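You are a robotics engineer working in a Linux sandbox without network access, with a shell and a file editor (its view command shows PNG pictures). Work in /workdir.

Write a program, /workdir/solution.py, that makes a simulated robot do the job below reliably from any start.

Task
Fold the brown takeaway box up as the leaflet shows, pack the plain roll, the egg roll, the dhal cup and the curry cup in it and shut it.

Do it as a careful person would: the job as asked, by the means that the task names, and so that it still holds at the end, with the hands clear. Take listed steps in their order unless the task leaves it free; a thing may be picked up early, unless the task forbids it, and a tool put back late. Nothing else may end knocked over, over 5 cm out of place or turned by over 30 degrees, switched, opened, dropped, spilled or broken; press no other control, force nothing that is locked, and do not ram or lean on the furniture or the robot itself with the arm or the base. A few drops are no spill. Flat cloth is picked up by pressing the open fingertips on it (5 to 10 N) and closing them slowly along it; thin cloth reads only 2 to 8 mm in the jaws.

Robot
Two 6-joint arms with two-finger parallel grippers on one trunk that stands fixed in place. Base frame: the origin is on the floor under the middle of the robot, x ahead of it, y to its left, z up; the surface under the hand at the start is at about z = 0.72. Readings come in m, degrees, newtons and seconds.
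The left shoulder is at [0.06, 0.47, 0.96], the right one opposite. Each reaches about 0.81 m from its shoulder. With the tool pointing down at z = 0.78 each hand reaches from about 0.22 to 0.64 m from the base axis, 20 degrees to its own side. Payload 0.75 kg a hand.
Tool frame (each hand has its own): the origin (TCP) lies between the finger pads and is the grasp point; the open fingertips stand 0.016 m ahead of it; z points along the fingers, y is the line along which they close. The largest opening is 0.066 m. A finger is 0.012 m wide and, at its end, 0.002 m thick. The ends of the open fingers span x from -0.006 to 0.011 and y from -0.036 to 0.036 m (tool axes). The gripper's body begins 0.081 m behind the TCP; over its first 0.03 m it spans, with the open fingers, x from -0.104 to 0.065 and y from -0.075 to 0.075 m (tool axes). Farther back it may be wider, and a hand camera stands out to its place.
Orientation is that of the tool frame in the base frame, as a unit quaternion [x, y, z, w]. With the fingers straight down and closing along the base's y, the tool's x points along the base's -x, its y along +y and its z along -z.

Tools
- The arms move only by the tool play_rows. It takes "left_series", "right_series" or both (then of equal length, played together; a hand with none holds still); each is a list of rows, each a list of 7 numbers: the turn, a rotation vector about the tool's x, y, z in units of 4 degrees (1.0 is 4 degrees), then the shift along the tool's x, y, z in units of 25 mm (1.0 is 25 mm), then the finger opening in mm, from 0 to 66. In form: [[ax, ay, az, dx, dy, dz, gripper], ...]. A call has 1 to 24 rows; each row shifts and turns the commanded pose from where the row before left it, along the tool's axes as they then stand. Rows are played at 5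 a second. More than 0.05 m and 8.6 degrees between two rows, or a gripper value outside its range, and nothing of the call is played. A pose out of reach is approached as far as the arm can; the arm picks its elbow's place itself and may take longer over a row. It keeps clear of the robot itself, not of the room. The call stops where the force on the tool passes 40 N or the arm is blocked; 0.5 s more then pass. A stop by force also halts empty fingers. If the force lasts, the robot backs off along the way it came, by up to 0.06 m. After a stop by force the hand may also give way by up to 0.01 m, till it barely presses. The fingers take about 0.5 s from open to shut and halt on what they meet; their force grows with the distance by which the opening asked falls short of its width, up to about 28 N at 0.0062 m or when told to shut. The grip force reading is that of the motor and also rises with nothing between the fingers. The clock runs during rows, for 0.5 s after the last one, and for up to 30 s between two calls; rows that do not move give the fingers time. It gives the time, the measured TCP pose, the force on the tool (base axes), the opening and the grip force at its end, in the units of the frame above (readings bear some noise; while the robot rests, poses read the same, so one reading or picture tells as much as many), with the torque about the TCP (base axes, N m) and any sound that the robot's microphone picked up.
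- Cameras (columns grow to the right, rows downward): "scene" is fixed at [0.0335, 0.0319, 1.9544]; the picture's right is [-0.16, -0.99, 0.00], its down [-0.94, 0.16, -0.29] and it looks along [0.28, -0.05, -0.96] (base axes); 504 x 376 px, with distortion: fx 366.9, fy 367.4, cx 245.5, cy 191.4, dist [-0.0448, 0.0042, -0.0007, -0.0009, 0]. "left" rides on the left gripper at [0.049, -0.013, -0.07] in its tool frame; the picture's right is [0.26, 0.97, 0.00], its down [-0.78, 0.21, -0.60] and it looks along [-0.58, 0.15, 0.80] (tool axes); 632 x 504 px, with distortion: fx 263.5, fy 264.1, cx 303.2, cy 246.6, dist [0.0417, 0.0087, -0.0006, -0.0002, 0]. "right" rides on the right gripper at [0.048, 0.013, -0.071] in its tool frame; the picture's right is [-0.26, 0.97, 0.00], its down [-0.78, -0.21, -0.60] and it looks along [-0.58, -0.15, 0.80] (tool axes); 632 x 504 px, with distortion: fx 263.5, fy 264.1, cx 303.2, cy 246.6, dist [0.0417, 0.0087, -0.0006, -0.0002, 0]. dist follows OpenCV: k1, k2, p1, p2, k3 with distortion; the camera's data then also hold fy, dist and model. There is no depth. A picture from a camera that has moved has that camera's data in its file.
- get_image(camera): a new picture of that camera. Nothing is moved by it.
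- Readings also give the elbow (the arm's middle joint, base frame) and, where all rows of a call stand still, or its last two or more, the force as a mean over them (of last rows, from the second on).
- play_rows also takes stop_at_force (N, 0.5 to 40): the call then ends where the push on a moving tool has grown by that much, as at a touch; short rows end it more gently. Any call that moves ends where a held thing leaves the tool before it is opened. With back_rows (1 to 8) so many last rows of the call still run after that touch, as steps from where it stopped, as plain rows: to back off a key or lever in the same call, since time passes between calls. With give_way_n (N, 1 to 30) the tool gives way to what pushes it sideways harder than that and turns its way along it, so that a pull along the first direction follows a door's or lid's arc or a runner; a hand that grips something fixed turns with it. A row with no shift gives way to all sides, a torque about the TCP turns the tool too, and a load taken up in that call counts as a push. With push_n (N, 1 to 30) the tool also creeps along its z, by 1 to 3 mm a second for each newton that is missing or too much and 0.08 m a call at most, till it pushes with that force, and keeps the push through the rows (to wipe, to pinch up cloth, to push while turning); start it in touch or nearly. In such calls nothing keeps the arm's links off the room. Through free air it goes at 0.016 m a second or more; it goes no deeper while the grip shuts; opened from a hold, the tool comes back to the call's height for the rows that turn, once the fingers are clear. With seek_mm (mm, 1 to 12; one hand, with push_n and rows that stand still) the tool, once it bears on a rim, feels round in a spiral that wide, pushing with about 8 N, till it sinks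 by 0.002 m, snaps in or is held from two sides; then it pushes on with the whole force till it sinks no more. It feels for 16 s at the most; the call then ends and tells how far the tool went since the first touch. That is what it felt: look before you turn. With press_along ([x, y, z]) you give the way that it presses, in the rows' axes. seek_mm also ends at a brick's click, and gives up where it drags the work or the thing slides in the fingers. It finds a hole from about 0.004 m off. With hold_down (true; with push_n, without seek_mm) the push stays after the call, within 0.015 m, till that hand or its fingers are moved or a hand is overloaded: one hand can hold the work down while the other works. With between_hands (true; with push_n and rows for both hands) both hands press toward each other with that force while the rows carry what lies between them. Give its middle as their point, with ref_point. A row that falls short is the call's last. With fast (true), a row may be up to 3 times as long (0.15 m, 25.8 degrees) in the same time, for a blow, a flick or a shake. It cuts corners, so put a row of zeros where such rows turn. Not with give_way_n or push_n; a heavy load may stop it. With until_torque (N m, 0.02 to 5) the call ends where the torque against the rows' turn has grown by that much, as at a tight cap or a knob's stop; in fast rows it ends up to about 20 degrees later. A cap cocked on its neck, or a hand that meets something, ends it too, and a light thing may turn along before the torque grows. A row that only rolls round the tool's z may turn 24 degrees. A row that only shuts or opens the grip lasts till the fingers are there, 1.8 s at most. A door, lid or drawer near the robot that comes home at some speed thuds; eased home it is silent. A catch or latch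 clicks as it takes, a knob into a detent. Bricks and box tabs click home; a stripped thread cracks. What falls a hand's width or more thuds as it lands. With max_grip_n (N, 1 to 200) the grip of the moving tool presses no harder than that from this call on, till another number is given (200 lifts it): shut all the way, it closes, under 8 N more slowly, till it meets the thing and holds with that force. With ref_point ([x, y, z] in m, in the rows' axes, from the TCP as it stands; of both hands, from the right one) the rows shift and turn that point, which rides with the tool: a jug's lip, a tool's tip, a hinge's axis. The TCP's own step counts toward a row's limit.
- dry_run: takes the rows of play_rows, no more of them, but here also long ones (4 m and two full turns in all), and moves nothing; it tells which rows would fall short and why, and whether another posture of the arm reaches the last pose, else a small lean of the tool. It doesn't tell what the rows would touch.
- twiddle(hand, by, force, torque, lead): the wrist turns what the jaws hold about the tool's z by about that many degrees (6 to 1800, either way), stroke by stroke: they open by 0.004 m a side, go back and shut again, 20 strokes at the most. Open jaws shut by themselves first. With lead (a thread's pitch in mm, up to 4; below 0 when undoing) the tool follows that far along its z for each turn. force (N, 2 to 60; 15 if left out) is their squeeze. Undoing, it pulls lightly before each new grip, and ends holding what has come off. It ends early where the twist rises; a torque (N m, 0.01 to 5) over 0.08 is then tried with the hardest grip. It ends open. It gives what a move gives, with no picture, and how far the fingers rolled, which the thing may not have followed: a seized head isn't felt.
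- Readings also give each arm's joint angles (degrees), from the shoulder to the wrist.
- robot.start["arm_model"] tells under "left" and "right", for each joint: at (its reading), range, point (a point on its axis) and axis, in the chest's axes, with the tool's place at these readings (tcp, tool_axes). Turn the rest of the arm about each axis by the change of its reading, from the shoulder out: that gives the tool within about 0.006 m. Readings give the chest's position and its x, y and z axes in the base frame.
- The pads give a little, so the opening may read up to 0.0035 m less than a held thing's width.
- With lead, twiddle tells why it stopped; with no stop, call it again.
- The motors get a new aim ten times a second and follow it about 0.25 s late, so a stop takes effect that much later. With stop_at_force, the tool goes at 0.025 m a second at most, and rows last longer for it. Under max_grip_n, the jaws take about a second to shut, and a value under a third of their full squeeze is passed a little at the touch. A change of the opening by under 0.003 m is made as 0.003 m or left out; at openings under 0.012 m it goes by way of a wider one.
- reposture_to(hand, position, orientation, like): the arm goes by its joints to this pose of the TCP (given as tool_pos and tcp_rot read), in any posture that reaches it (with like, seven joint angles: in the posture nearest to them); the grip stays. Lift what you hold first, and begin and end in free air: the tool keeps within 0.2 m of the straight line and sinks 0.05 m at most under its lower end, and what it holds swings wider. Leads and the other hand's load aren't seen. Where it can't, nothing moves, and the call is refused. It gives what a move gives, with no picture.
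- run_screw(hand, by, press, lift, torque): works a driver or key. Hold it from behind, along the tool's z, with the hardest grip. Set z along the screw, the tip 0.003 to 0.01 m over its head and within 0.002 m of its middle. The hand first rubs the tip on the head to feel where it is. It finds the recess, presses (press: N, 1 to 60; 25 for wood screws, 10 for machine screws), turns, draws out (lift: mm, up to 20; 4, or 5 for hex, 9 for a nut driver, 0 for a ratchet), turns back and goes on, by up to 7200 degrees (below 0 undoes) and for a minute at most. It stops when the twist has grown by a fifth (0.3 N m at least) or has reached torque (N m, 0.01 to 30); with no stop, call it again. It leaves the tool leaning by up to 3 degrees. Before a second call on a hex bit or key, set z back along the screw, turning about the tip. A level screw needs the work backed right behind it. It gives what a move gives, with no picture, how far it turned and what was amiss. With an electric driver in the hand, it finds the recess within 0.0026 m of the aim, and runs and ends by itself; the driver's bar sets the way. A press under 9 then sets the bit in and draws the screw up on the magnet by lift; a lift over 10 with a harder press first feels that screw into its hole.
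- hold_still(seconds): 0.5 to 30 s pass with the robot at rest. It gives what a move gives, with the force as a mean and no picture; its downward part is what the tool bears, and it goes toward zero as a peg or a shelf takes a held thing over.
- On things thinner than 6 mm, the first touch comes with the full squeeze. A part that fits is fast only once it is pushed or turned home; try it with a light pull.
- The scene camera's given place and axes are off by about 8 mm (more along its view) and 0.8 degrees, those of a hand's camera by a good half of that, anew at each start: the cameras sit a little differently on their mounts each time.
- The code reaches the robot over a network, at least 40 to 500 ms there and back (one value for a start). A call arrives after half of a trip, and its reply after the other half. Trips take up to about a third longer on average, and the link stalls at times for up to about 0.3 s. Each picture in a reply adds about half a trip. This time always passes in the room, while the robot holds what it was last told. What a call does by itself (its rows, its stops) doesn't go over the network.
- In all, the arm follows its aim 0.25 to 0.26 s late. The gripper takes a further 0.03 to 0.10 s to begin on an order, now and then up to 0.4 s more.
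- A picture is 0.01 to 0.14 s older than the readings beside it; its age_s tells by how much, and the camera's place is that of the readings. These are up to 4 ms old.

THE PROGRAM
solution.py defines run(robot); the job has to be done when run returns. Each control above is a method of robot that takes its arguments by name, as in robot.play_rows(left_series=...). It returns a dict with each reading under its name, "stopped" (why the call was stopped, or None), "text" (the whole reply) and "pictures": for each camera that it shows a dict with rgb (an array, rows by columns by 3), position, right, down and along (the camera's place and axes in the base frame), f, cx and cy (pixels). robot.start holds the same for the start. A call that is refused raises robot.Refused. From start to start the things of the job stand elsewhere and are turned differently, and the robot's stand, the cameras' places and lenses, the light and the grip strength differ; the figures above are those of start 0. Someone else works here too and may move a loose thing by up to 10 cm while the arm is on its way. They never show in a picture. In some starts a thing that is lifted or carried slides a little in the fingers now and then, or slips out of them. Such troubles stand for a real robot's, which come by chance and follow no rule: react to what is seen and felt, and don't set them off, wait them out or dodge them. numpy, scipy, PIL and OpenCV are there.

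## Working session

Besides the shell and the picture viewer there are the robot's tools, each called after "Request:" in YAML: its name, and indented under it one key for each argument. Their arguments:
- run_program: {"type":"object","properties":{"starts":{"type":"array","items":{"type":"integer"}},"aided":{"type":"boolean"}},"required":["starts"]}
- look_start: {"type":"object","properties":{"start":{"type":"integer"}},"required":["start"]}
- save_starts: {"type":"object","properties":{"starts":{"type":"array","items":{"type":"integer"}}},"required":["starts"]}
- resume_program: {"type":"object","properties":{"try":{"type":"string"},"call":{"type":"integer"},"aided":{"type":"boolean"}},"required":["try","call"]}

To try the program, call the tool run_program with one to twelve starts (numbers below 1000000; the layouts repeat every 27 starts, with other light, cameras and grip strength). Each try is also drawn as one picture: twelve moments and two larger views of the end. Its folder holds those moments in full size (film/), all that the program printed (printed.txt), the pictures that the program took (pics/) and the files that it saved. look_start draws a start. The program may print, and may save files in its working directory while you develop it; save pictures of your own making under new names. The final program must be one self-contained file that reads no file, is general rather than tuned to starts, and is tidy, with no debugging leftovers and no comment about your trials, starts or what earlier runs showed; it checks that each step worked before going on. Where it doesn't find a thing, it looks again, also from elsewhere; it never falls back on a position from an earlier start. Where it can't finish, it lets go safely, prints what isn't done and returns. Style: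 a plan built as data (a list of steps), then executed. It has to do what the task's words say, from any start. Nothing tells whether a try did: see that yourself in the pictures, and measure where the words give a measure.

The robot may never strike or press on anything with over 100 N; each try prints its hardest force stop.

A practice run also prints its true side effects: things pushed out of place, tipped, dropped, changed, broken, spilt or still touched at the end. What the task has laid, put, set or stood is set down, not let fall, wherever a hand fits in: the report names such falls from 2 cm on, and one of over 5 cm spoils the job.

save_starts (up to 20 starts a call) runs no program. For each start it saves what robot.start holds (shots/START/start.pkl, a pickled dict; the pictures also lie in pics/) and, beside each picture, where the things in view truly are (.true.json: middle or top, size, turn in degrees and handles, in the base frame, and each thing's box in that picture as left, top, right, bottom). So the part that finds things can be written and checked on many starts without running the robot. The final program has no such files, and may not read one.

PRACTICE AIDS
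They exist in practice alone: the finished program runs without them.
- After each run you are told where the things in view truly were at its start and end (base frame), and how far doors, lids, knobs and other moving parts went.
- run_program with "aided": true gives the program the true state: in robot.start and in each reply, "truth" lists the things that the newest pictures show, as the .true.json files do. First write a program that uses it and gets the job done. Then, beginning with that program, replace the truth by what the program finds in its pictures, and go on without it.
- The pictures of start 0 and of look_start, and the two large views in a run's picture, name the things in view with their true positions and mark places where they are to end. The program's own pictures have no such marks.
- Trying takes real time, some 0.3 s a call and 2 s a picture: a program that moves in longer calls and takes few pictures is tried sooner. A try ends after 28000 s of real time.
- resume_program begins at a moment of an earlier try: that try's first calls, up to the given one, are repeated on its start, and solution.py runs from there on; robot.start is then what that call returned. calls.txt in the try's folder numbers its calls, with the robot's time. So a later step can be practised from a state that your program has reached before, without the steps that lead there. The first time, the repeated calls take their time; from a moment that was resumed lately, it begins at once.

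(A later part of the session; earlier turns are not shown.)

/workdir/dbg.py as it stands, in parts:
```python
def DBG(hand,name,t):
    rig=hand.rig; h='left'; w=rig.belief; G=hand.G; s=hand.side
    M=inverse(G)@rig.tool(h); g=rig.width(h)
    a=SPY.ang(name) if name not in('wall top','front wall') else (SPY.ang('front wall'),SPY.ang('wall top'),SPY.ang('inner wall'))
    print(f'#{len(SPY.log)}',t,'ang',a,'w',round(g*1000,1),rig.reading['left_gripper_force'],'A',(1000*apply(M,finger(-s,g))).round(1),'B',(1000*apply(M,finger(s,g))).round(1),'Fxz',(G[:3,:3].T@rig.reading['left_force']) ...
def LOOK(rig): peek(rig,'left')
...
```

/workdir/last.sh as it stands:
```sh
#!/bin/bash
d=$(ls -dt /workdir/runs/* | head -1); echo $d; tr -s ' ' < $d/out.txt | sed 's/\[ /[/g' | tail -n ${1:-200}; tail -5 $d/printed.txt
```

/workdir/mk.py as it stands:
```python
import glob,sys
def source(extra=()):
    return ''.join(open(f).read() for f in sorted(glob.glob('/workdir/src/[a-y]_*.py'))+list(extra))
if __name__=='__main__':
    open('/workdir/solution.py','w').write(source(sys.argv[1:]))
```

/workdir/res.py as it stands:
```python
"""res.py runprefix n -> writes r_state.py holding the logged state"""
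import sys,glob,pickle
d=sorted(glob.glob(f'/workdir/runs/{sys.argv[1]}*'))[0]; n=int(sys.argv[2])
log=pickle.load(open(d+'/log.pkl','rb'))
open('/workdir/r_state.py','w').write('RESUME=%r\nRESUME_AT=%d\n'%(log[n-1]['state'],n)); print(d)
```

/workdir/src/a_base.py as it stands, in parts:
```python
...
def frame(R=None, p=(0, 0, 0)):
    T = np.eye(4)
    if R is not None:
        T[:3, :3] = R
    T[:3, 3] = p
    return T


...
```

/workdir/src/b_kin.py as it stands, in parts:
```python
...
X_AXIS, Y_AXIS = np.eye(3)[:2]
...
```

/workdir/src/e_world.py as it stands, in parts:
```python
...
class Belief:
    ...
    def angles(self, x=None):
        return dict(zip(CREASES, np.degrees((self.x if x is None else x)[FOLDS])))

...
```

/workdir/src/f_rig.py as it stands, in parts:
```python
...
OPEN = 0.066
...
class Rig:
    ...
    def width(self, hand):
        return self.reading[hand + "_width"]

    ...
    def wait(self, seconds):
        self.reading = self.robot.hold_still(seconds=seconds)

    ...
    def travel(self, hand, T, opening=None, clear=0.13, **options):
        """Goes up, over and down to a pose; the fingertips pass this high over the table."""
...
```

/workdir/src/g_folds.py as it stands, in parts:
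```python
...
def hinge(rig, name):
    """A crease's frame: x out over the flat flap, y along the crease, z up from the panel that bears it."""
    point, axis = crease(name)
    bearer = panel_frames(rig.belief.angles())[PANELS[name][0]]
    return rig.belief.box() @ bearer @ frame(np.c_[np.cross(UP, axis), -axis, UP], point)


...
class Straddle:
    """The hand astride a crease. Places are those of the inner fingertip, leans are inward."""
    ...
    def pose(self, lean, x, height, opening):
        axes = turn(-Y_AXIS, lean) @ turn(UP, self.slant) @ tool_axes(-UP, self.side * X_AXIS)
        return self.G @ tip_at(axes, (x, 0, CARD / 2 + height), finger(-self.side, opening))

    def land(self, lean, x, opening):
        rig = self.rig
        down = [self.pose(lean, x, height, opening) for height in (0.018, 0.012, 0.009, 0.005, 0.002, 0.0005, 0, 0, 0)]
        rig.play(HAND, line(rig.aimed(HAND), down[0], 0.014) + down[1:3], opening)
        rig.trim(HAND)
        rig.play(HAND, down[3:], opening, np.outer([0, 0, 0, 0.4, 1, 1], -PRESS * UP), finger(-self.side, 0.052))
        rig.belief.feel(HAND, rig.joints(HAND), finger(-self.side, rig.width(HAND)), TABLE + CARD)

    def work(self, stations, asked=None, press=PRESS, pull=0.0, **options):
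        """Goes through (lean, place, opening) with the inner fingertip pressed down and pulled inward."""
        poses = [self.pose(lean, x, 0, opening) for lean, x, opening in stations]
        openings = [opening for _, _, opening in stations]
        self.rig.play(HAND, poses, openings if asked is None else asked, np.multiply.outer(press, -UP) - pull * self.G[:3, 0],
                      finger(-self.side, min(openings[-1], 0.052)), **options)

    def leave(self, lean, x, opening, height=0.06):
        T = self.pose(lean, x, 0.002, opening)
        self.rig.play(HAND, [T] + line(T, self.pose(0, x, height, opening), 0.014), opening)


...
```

```bash
cd /workdir && ./last.sh
```

```text
/workdir/runs/039_start17
#136 look left m 0.91 [0.418 0.2016] -2.4 | TRUE LBE=66 LFE=71 LS=88 RBE=67 RFE=66 RS=88 box=417,204,-2
#139 swung ang (0.0, 0.1, 0.0) w 66.0 0.1 A [-2.1 1.4 3.7] B [60.2 -20.4 2.2] Fxz [-4. 26.]
#140 closed ang (0.0, 0.1, 0.0) w 58.4 5.9 A [-2.7 1.3 3.4] B [52.3 -18.2 1.2] Fxz [7. 27.]
#141 squeezed ang (0.0, 0.1, 0.0) w 58.2 18.8 A [-2.6 1.2 3.4] B [52.3 -18.1 1.2] Fxz [4. 28.]
#142 0 ang (0.1, 0.1, 0.0) w 54.1 17.9 A [-4. 0.3 3.6] B [47. -17.8 3.2] Fxz [13. 19.]
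#143 3 ang (2.6, 0.1, 0.0) w 54.1 18.3 A [-7. -0.7 3.2] B [44. -18.8 4.9] Fxz [10. 20.]
#144 6 ang (5.9, 0.1, 0.0) w 53.8 17.7 A [-7.2 -0.8 3.4] B [43.2 -18.9 7.9] Fxz [11. 18.]
#145 9 ang (0.0, 0.1, 0.0) w 44.6 0.1 A [-7.6 -0.7 3.6] B [34.2 -15.3 9.4] Fxz [8. 20.]
#149 look left m 0.85 [0.4151 0.2124] -0.8 | TRUE LFE=65 box=415,214,0
#152 swung ang (0.0, 0.1, 0.0) w 66.0 0.8 A [-3.4 0.6 3.6] B [59. -21. 1.7] Fxz [-5. 27.]
#153 closed ang (0.0, 0.1, 0.0) w 58.7 8.5 A [-4.6 -0. 2.8] B [50.9 -19.2 0.4] Fxz [4. 24.]
#154 dip ang (0.0, 0.1, 0.0) w 48.8 7.2 A [6. -3.2 3.7] B [52.1 -18.8 0.7] Fxz [-1. 25.]
#155 squeezed ang (0.8, 0.1, 0.0) w 46.9 14.1 A [-0.9 -2.9 3.6] B [43.3 -18.4 1.5] Fxz [11. 18.]
#156 0 ang (2.8, 0.1, 0.0) w 46.9 13.4 A [-1.8 -3.3 3. ] B [42.5 -18.8 2.4] Fxz [11. 18.]
#160 look left m 0.90 [0.4143 0.2233] -0.4 | TRUE LFE=54 LS=85 box=414,225,0
#163 swung ang (0.0, 0.3, -0.0) w 66.0 0.0 A [-4.7 -0.1 3.3] B [57.7 -21.7 1.5] Fxz [-4. 28.]
#164 closed ang (0.0, 0.3, -0.0) w 59.8 5.0 A [-4.7 -0.4 2.8] B [51.8 -19.9 0.7] Fxz [5. 28.]
#165 dip ang (0.0, 0.3, -0.0) w 52.2 5.0 A [2.7 -2.9 3.1] B [52. -19.8 0.1] Fxz [-2. 27.]
#166 squeezed ang (0.9, 0.3, -0.0) w 50.1 25.8 A [-3.7 -2.9 3. ] B [43.5 -19.5 0.9] Fxz [11. 21.]
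#167 0 ang (2.8, 0.3, -0.0) w 50.1 25.6 A [-5. -2.6 3.2] B [42.2 -19.4 2.6] Fxz [11. 19.]
#168 3 ang (5.7, 0.3, -0.0) w 50.1 25.6 A [-5.6 -2.9 3.1] B [41.5 -19.8 4.9] Fxz [12. 19.]
#169 6 ang (8.7, 0.3, -0.0) w 50.1 25.6 A [-5.8 -2.8 3.4] B [41.2 -19.7 7.8] Fxz [11. 19.]
#170 9 ang (11.4, 0.3, -0.0) w 50.1 17.4 A [-6.2 -3.1 4. ] B [40.5 -20.2 10.7] Fxz [10. 21.]
#171 14 ang (16.2, 0.3, -0.0) w 50.1 16.2 A [-6.9 -2.9 4.4] B [38.9 -20.3 14.8] Fxz [7. 23.]
#172 25 ang (27.0, 0.3, -0.0) w 50.1 16.6 A [-9.1 -3.5 4.4] B [33.5 -21.8 23.2] Fxz [4. 26.]
```

```bash
cd /workdir && cat > t14.py <<'E'
def test(rig):
    name='front wall'; h='left'
    for n in (22,25,28):
        hand=Straddle(rig,hinge(rig,name)@frame(p=Y_AXIS*-0.080),-1,-27)
        rig.travel(h,hand.pose(0,-0.004,0.065,OPEN),OPEN,0.07); LOOK(rig)
        hand=Straddle(rig,hinge(rig,name)@frame(p=Y_AXIS*-0.080),-1,-27)
        hand.land(-2,-0.0055,OPEN); hand.slant=-19.5
        hand.work([(-2,-0.0055,OPEN)]*3); DBG(hand,name,'swung')
        hand.work([(-2.5,-0.0055,0.060)]*5,0.05,30,pull=4,max_grip_n=8); DBG(hand,name,'closed')
        held=rig.width(h); x=0.0557-held
        hand.work([(-2.5,x,held)]*3,held-0.007,35,pull=9,max_grip_n=n); DBG(hand,name,'squeezed')
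        hand.work([(t,x,held) for t in (-1,1,3,5,7,10,13,16)],held-0.007,35,pull=11); DBG(hand,name,16)
        t=16
        if rig.reading['left_gripper_force']>8:
            held=rig.width(h); leans=np.linspace(16,52,9)
            hand.work([(t,x,held) for t in leans],held-0.004,np.linspace(30,22,9),pull=6,max_grip_n=16); DBG(hand,name,52)
            rig.wait(8)
            hand.work([(t,x,held) for t in (45,38,31,25,20)],held-0.004,24,pull=6); DBG(hand,name,'back'); t=20
        hand.work([(t,x,OPEN)]*3,pull=4); hand.leave(t,x,OPEN,0.08); LOOK(rig)
        if rig.belief.angles()[name]>10: break
E
python3 res.py 030 134 && python3 mk.py devrig.py r_state.py dbg.py t14.py
```

```text
/workdir/runs/030_start17
```

Request:
resume_program:
  try: "runs/030_start17"
  call: 134
  aided: true

```text
start 17: the program ran to its end; ended at 285 s after 8 calls; force stops 1, the hardest at 40 N; side effects: none; picture: runs/040_start17/film.png
truly, at the start (base frame, m): brown takeaway box middle [0.417, 0.207, 0.721], turned -3.0 degrees; plain roll middle [0.489, -0.044, 0.733], turned -88.0 degrees; brown takeaway box inside top [0.417, 0.209, 0.723], turned -3.0 degrees; egg roll middle [0.553, -0.154, 0.733], turned -91.0 degrees; dhal cup middle [0.33, -0.102, 0.734], turned 67.0 degrees; curry cup middle [0.422, -0.109, 0.734], turned -92.0 degrees; brown takeaway box front wall middle [0.413, 0.099, 0.721], turned to -0.0 degrees (shut 90.0, open 0.0); brown takeaway box wall top middle [0.411, 0.069, 0.721], turned to -0.0 degrees (shut 90.0, open 0.0); brown takeaway box left side middle [0.294, 0.213, 0.721], turned to -0.0 degrees (shut 90.0, open 0.0); brown takeaway box left front ear middle [0.29, 0.105, 0.721], turned to -0.0 degrees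 (shut 90.0, open 0.0); brown takeaway box inner wall middle [0.41, 0.04, 0.721], turned to -0.0 degrees (shut 90.0, open 0.0); brown takeaway box back wall middle [0.422, 0.316, 0.721], turned to -0.0 degrees (shut 90.0, open 0.0); brown takeaway box right side middle [0.54, 0.202, 0.721], turned to 0.0 degrees (shut 90.0, open 0.0); brown takeaway box right front ear middle [0.536, 0.095, 0.721], turned to -0.0 degrees (shut 90.0, open 0.0); brown takeaway box left back ear middle [0.299, 0.32, 0.721], turned to 0.0 degrees (shut 90.0, open 0.0); brown takeaway box right back ear middle [0.545, 0.31, 0.721], turned to 0.0 degrees (shut 90.0, open 0.0)
truly, at the end (base frame, m): brown takeaway box middle [0.419, 0.211, 0.722], turned -1.0 degrees; plain roll middle [0.489, -0.044, 0.733], turned -88.0 degrees; brown takeaway box inside top [0.419, 0.213, 0.723], turned -1.0 degrees; egg roll middle [0.553, -0.154, 0.733], turned -91.0 degrees; dhal cup middle [0.33, -0.102, 0.734], turned 67.0 degrees; curry cup middle [0.422, -0.109, 0.734], turned -92.0 degrees; brown takeaway box left front ear middle [0.345, 0.122, 0.749], turned to 63.7 degrees (shut 90.0, open 0.0); brown takeaway box front wall middle [0.416, 0.103, 0.722], turned to 0.8 degrees (shut 90.0, open 0.0); brown takeaway box wall top middle [0.416, 0.073, 0.722], turned to 0.1 degrees (shut 90.0, open 0.0); brown takeaway box inner wall middle [0.415, 0.043, 0.723], turned to 0.0 degrees (shut 90.0, open 0.0); brown takeaway box left side middle [0.321, 0.213, 0.748], turned to 87.3 degrees (shut 90.0, open 0.0); brown takeaway box right front ear middle [0.487, 0.119, 0.749], turned to 65.8 degrees (shut 90.0, open 0.0); brown takeaway box left back ear middle [0.351, 0.303, 0.749], turned to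 66.2 degrees (shut 90.0, open 0.0); brown takeaway box right side middle [0.516, 0.208, 0.748], turned to 88.3 degrees (shut 90.0, open 0.0); brown takeaway box back wall middle [0.422, 0.319, 0.722], turned to -0.0 degrees (shut 90.0, open 0.0); brown takeaway box right back ear middle [0.492, 0.299, 0.749], turned to 66.8 degrees (shut 90.0, open 0.0)
truly, parts that move: brown takeaway box front wall turns from 90 (shut) to 0 (open) degrees: -0 at the start, -0 to 0.8 on the way, 0.8 at the end; brown takeaway box wall top turns from 90 (shut) to 0 (open) degrees: -0 at the start, -0 to 0.1 on the way, 0.1 at the end; brown takeaway box left side turns from 90 (shut) to 0 (open) degrees: -0 at the start, -0 to 87.5 on the way, 87.3 at the end; brown takeaway box left front ear turns from 90 (shut) to 0 (open) degrees: -0 at the start, -0 to 71.2 on the way, 63.7 at the end; brown takeaway box inner wall turns from 90 (shut) to 0 (open) degrees: -0 at the start, -0 to -0 on the way, 0 at the end; brown takeaway box back wall turns from 90 (shut) to 0 (open) degrees: -0 at the start, -0 to -0 on the way, -0 at the end; brown takeaway box right side turns from 90 (shut) to 0 (open) degrees: 0 at the start, 0 to 88.3 on the way, 88.3 at the end; brown takeaway box right front ear turns from 90 (shut) to 0 (open) degrees: -0 at the start, -0 to 65.8 on the way, 65.8 at the end
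```

```bash
cd /workdir && ./last.sh
```

```text
/workdir/runs/040_start17
#136 look left m 0.91 [0.418 0.2016] -2.4 | TRUE LBE=66 LFE=71 LS=88 RBE=67 RFE=66 RS=88 box=417,204,-2
#139 swung ang (0.0, 0.1, 0.0) w 66.0 0.1 A [-4.9 0.8 3.5] B [57.5 -20.7 1.8] Fxz [-5. 27.]
#140 closed ang (-0.0, 0.1, 0.0) w 60.7 9.2 A [-5.3 1.3 3.8] B [52. -18.7 1.7] Fxz [-0. 29.]
#141 squeezed ang (-0.0, 0.1, 0.0) w 60.5 22.3 A [-5.3 0.8 3.1] B [51.8 -19. 0.8] Fxz [2. 33.]
 >> #142 stopped in row 3 (left hand): the force on the tool passed its limit at 40 N (the readings are from after the stop); the commanded pose is now the measured one []
Traceback (most recent call last):
 File "solution.py", line 905, in run
 try: test(rig)
 ~~~~^^^^^
 File "solution.py", line 956, in test
 hand.work([(t,x,held) for t in (-1,1,3,5,7,10,13,16)],held-0.007,35,pull=11); DBG(hand,name,16)
 ~~~~~~~~~^^^^^^^^^^^^^^^^^^^^^^^^^^^^^^^^^^^^^^^^^^^^^^^^^^^^^^^^^^^^^^^^^^^
 File "solution.py", line 707, in work
 self.rig.play(HAND, poses, openings if asked is None else asked, np.multiply.outer(press, -UP) - pull * self.G[:3, 0],
 ~~~~~~~~~~~~~^^^^^^^^^^^^^^^^^^^^^^^^^^^^^^^^^^^^^^^^^^^^^^^^^^^^^^^^^^^^^^^^^^^^^^^^^^^^^^^^^^^^^^^^^^^^^^^^^^^^^^^^^
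 File "solution.py", line 560, in play
 self.follow(hand, path, opening, wrenches, **options)
 ~~~~~~~~~~~^^^^^^^^^^^^^^^^^^^^^^^^^^^^^^^^^^^^^^^^^^
 File "solution.py", line 587, in follow
 raise Stopped(f"the {hand} hand was stopped: {why}")
<run_path>.Stopped: the left hand was stopped: stopped in row 3 (left hand): the force on the tool passed its limit at 40 N (the readings are from after the stop); the commanded pose is now the measured one
```

```bash
cd /workdir && wc -l src/*.py *.py && ls runs | tail -5
```

```text
   120 src/a_base.py
    69 src/b_kin.py
    55 src/c_blank.py
    96 src/d_track.py
   136 src/e_world.py
   175 src/f_rig.py
   189 src/g_folds.py
    20 an1.py
     9 an2.py
    30 an3.py
    15 an4.py
    28 an5.py
    52 bot0.py
    89 bot1.py
    26 dbg.py
    28 dev.py
    76 devrig.py
    72 fitfinger.py
    30 flap0.py
    35 lib0.py
     5 mk.py
    17 montage.py
    24 ov.py
    17 pics.py
     2 r_state.py
     5 res.py
   964 solution.py
    17 t1.py
    20 t10.py
     4 t11.py
    11 t12.py
     9 t13.py
    20 t14.py
    28 t2.py
    20 t3.py
    10 t4.py
    27 t5.py
    25 t6.py
    30 t7.py
    12 t8.py
    30 t9.py
    36 trk0.py
  2683 total
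036_start17
037_start17
038_start17
039_start17
040_start17
```

```bash
cd /workdir && cat src/a_base.py src/b_kin.py src/c_blank.py
```

```text
import re

import cv2
import numpy as np
from scipy.spatial.transform import Rotation

HANDS = ("left", "right")
UP = np.array([0.0, 0.0, 1.0])


# ---------------------------------------------------------------- frames

def unit(v):
    v = np.asarray(v, float)
    return v / np.linalg.norm(v, axis=-1, keepdims=True)


def rotation(vector):
    return cv2.Rodrigues(np.asarray(vector, float))[0]


def turn(axis, degrees):
    return rotation(unit(axis) * np.radians(degrees))


def turn_vector(R):
    return Rotation.from_matrix(R).as_rotvec()


def frame(R=None, p=(0, 0, 0)):
    T = np.eye(4)
    if R is not None:
        T[:3, :3] = R
    T[:3, 3] = p
    return T


def inverse(T):
    return frame(T[:3, :3].T, -T[:3, :3].T @ T[:3, 3])


def apply(T, points):
    return np.asarray(points, float) @ T[:3, :3].T + T[:3, 3]


def about(point, axis, degrees):
    """The motion that turns about a line."""
    R = turn(axis, degrees)
    return frame(R, np.asarray(point, float) - R @ np.asarray(point, float))


def nudge(six):
    """A small motion from a shift and a rotation vector."""
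    return frame(rotation(six[3:6]), six[:3])


def gap(A, B):
    """Shift and rotation vector from frame A to frame B, in A's axes."""
    D = inverse(A) @ B
    return np.r_[D[:3, 3], turn_vector(D[:3, :3])]


def on_table(x, y, yaw, z=0.0):
    return frame(turn(UP, yaw), (x, y, z))


def yaw_of(T):
    return float(np.degrees(np.arctan2(T[1, 0], T[0, 0])))


# ---------------------------------------------------------------- pictures

class Picture:
    def __init__(self, data):
        self.rgb = np.asarray(data["rgb"])[:, :, :3].astype(np.float32)
        self.height, self.width = self.rgb.shape[:2]
        self.f = np.array([data["f"], data.get("fy", data["f"])], float)
        self.centre = np.array([data["cx"], data["cy"]], float)
        self.dist = np.asarray(data.get("dist", np.zeros(5)), float)
        u, _, vt = np.linalg.svd(np.c_[data["right"], data["down"], data["along"]])
        self.pose = frame(u @ vt, data["position"])
        soft = cv2.GaussianBlur(self.rgb, (0, 0), 0.8)
        self.grey = soft.mean(axis=2)
        self.warmth = (soft[..., 0] - soft[..., 2]) / (soft[..., 0] + soft[..., 2] + 40)

    def project(self, points):
        """Pixels of points that are given in the camera's frame."""
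        depth = np.maximum(points[..., 2], 1e-3)
        x, y = np.clip(points[..., 0] / depth, -3, 3), np.clip(points[..., 1] / depth, -3, 3)
        k1, k2, p1, p2 = self.dist[:4]
        r2 = x * x + y * y
        s = 1 + k1 * r2 + k2 * r2 * r2
        return np.stack([x * s + 2 * p1 * x * y + p2 * (r2 + 2 * x * x),
                         y * s + p1 * (r2 + 2 * y * y) + 2 * p2 * x * y], -1) * self.f + self.centre

    def rays(self, pixels):
        """Directions, in the camera's frame, in which pixels look."""
        K = np.array([[self.f[0], 0, self.centre[0]], [0, self.f[1], self.centre[1]], [0, 0, 1]])
        flat = cv2.undistortPoints(np.asarray(pixels, float).reshape(-1, 1, 2), K, self.dist)[:, 0]
        return np.c_[flat, np.ones(len(flat))]

    def inside(self, pixels, margin=2):
        return ((pixels[..., 0] > margin) & (pixels[..., 0] < self.width - 1 - margin)
                & (pixels[..., 1] > margin) & (pixels[..., 1] < self.height - 1 - margin))


def sample(image, pixels):
    pixels = np.asarray(pixels, np.float32)
    flat = pixels.reshape(-1, pixels.shape[-2], 2)
    values = cv2.remap(image, flat[..., 0], flat[..., 1], cv2.INTER_LINEAR, borderMode=cv2.BORDER_REPLICATE)
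    return values.reshape(pixels.shape[:-1] + image.shape[2:])


def peak(scores, steps):
    """Place and height of the highest score of each row, between the samples."""
    rows = np.arange(len(scores))
    k = np.clip(scores.argmax(axis=1), 1, scores.shape[1] - 2)
    a, b, c = scores[rows, k - 1], scores[rows, k], scores[rows, k + 1]
    shift = np.clip(0.5 * (a - c) / np.minimum(a - 2 * b + c, -1e-9), -1, 1)
    return steps[k] + shift * (steps[1] - steps[0]), b


# ---------------------------------------------------------------- the arms' geometry

SHOULDERS = {"left": np.array([0.06, 0.47, 0.96]), "right": np.array([0.06, -0.47, 0.96])}
UPPER_ARM, FOREARM, HAND_LENGTH = np.array([0.06, 0.0, 0.3]), 0.3, 0.2
JOINT_RANGES = np.radians([[-175, 175], [-104, 70], [2, 178], [-175, 175], [-105, 126], [-175, 175]])
HAND_TO_TOOL = np.array([[0.0, 0, 1], [0, 1, 0], [-1, 0, 0]])
X_AXIS, Y_AXIS = np.eye(3)[:2]


def joints_of(reading, hand):
    """The six joint angles in radians, counted alike for both arms."""
    q = np.radians(np.delete(reading[hand + "_joint angles"], 2))
    return q * ([-1, 1, 1, -1, 1, -1] if hand == "left" else 1)


def links(hand, q):
    """The tool's frame, and a point and the direction of each joint's axis."""
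    steps = [(SHOULDERS[hand], UP, q[0]), (np.zeros(3), Y_AXIS, q[1]), (UPPER_ARM, Y_AXIS, q[2] - np.pi / 2),
             (FOREARM * X_AXIS, X_AXIS, q[3]), (np.zeros(3), Y_AXIS, q[4]), (np.zeros(3), X_AXIS, q[5])]
    R, p, points, axes = np.eye(3), np.zeros(3), [], []
    for offset, axis, angle in steps:
        p = p + R @ offset
        points.append(p)
        axes.append(R @ axis)
        R = R @ rotation(axis * angle)
    return frame(R @ HAND_TO_TOOL, p + R[:, 0] * HAND_LENGTH), np.array(points), np.array(axes)


def jacobian(hand, q):
    T, points, axes = links(hand, q)
    return np.vstack([np.cross(axes, T[:3, 3] - points).T, axes.T])


def solve_joints(hand, T, near):
    """The joint angles for a tool frame that lie nearest to those given, or None beyond the reach."""
    wrist = T[:3, 3] - HAND_LENGTH * T[:3, 2] - SHOULDERS[hand]
    out, upper = np.hypot(wrist[0], wrist[1]), np.linalg.norm(UPPER_ARM)
    span = np.hypot(out, wrist[2])
    if not 0.05 < span < upper + FOREARM - 1e-4:
        return None
    at_shoulder = np.arccos((upper ** 2 + span ** 2 - FOREARM ** 2) / (2 * upper * span))
    at_elbow = np.arccos((upper ** 2 + FOREARM ** 2 - span ** 2) / (2 * upper * FOREARM))
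    lean = np.arctan2(UPPER_ARM[0], UPPER_ARM[2])
    swing = np.arctan2(wrist[1], wrist[0])
    shoulder = np.pi / 2 - np.arctan2(wrist[2], out) - at_shoulder - lean
    elbow = np.pi - at_elbow + lean
    W = (rotation(UP * swing) @ rotation(Y_AXIS * (shoulder + elbow - np.pi / 2))).T @ T[:3, :3] @ HAND_TO_TOOL.T
    options = []
    for sign in (1, -1):
        q = np.array([swing, shoulder, elbow, np.arctan2(sign * W[1, 0], -sign * W[2, 0]),
                      sign * np.arccos(np.clip(W[0, 0], -1, 1)), np.arctan2(sign * W[0, 1], sign * W[0, 2])])
        options.append(near + (q - near + np.pi) % (2 * np.pi) - np.pi)
    return min(options, key=lambda q: np.abs(q - near).sum())


def joint_room(q):
    """Degrees left to the nearest joint limit."""
    if q is None:
        return -180.0
    return float(np.degrees(np.minimum(q - JOINT_RANGES[:, 0], JOINT_RANGES[:, 1] - q).min()))


def tool_axes(along, across):
    """The tool's axes from the direction of the fingers and, roughly, that of its y."""
    z = unit(along)
    y = unit(np.asarray(across, float) - z * (z @ across))
    return np.c_[np.cross(y, z), y, z]


# ---------------------------------------------------------------- the box

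# The box's frame lies in the middle of its floor, halfway through the card: x toward the right side,
# y toward the lid, z up. Outlines are those of the flat blank, in mm, anticlockwise, each beginning
# with its crease.
CARD = 0.003
HALF_WIDTH, HALF_DEPTH, WALL = 0.0965, 0.0815, 0.0533


def mirrored(outline):
    return [(-x, y) for x, y in outline[1::-1] + outline[:1:-1]]


SIDE = [(96.5, 81.5), (96.5, -81.5), (100, -78.2), (148, -78.2), (149.8, -78.2), (149.8, 78.2), (148, 78.2), (100, 78.2)]
FRONT_EAR = [(148, -78.2), (99.7, -78.2), (99.7, -137), (138, -137), (148, -119)]
BACK_EAR = [(99.7, 78.2), (148, 78.2), (148, 119), (138, 137), (99.7, 137)]
WING = [(92, 280), (92, 141), (106, 146), (116, 153.5), (124, 163), (131, 175), (137, 189), (137, 263)]
PANELS = {
    "floor": (None, [(-96.5, -81.5), (96.5, -81.5), (96.5, 81.5), (-96.5, 81.5)]),
    "right side": ("floor", SIDE),
    "left side": ("floor", mirrored(SIDE)),
    "right front ear": ("right side", FRONT_EAR),
    "left front ear": ("left side", mirrored(FRONT_EAR)),
    "right back ear": ("right side", BACK_EAR),
    "left back ear": ("left side", mirrored(BACK_EAR)),
    "front wall": ("floor", [(98, -81.5), (-98, -81.5), (-98, -134.8), (98, -134.8)]),
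    "wall top": ("front wall", [(94, -134.8), (-94, -134.8), (-94, -141.5), (94, -141.5)]),
    "inner wall": ("wall top", [(94, -141.5), (-94, -141.5), (-92, -191.5), (-70, -191.5), (-69, -194), (-37, -194),
                                (-36, -191.5), (36, -191.5), (37, -194), (69, -194), (70, -191.5), (92, -191.5)]),
    "back wall": ("floor", [(-98, 81.5), (98, 81.5), (98, 134.8), (-98, 134.8)]),
    "lid": ("back wall", [(-92, 134.8), (92, 134.8), (92, 287.6), (-92, 287.6)]),
    "right lid wing": ("lid", WING),
    "left lid wing": ("lid", mirrored(WING)),
    "lid flap": ("lid", [(-87, 287.6), (87, 287.6), (75, 332), (-75, 332)]),
}
OUTLINES = {name: np.c_[np.array(outline) / 1000, np.zeros(len(outline))] for name, (_, outline) in PANELS.items()}
CREASES = list(PANELS)[1:]
SLOTS = [np.array([(x0, -72.8, 0), (x1, -72.8, 0), (x1, -77.2, 0), (x0, -77.2, 0)]) / 1000
         for x0, x1 in ((34.7, 71.3), (-71.3, -34.7))]


def crease(name):
    """A point of a panel's crease and the axis about which it folds up, on the flat blank."""
    a, b = OUTLINES[name][:2]
    return (a + b) / 2, unit(b - a)


def panel_frames(angles):
    """For each panel, the motion from the flat blank to where it is at these fold angles."""
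    frames = {"floor": np.eye(4)}
    for name in CREASES:
        frames[name] = frames[PANELS[name][0]] @ about(*crease(name), angles.get(name, 0.0))
    return frames
```

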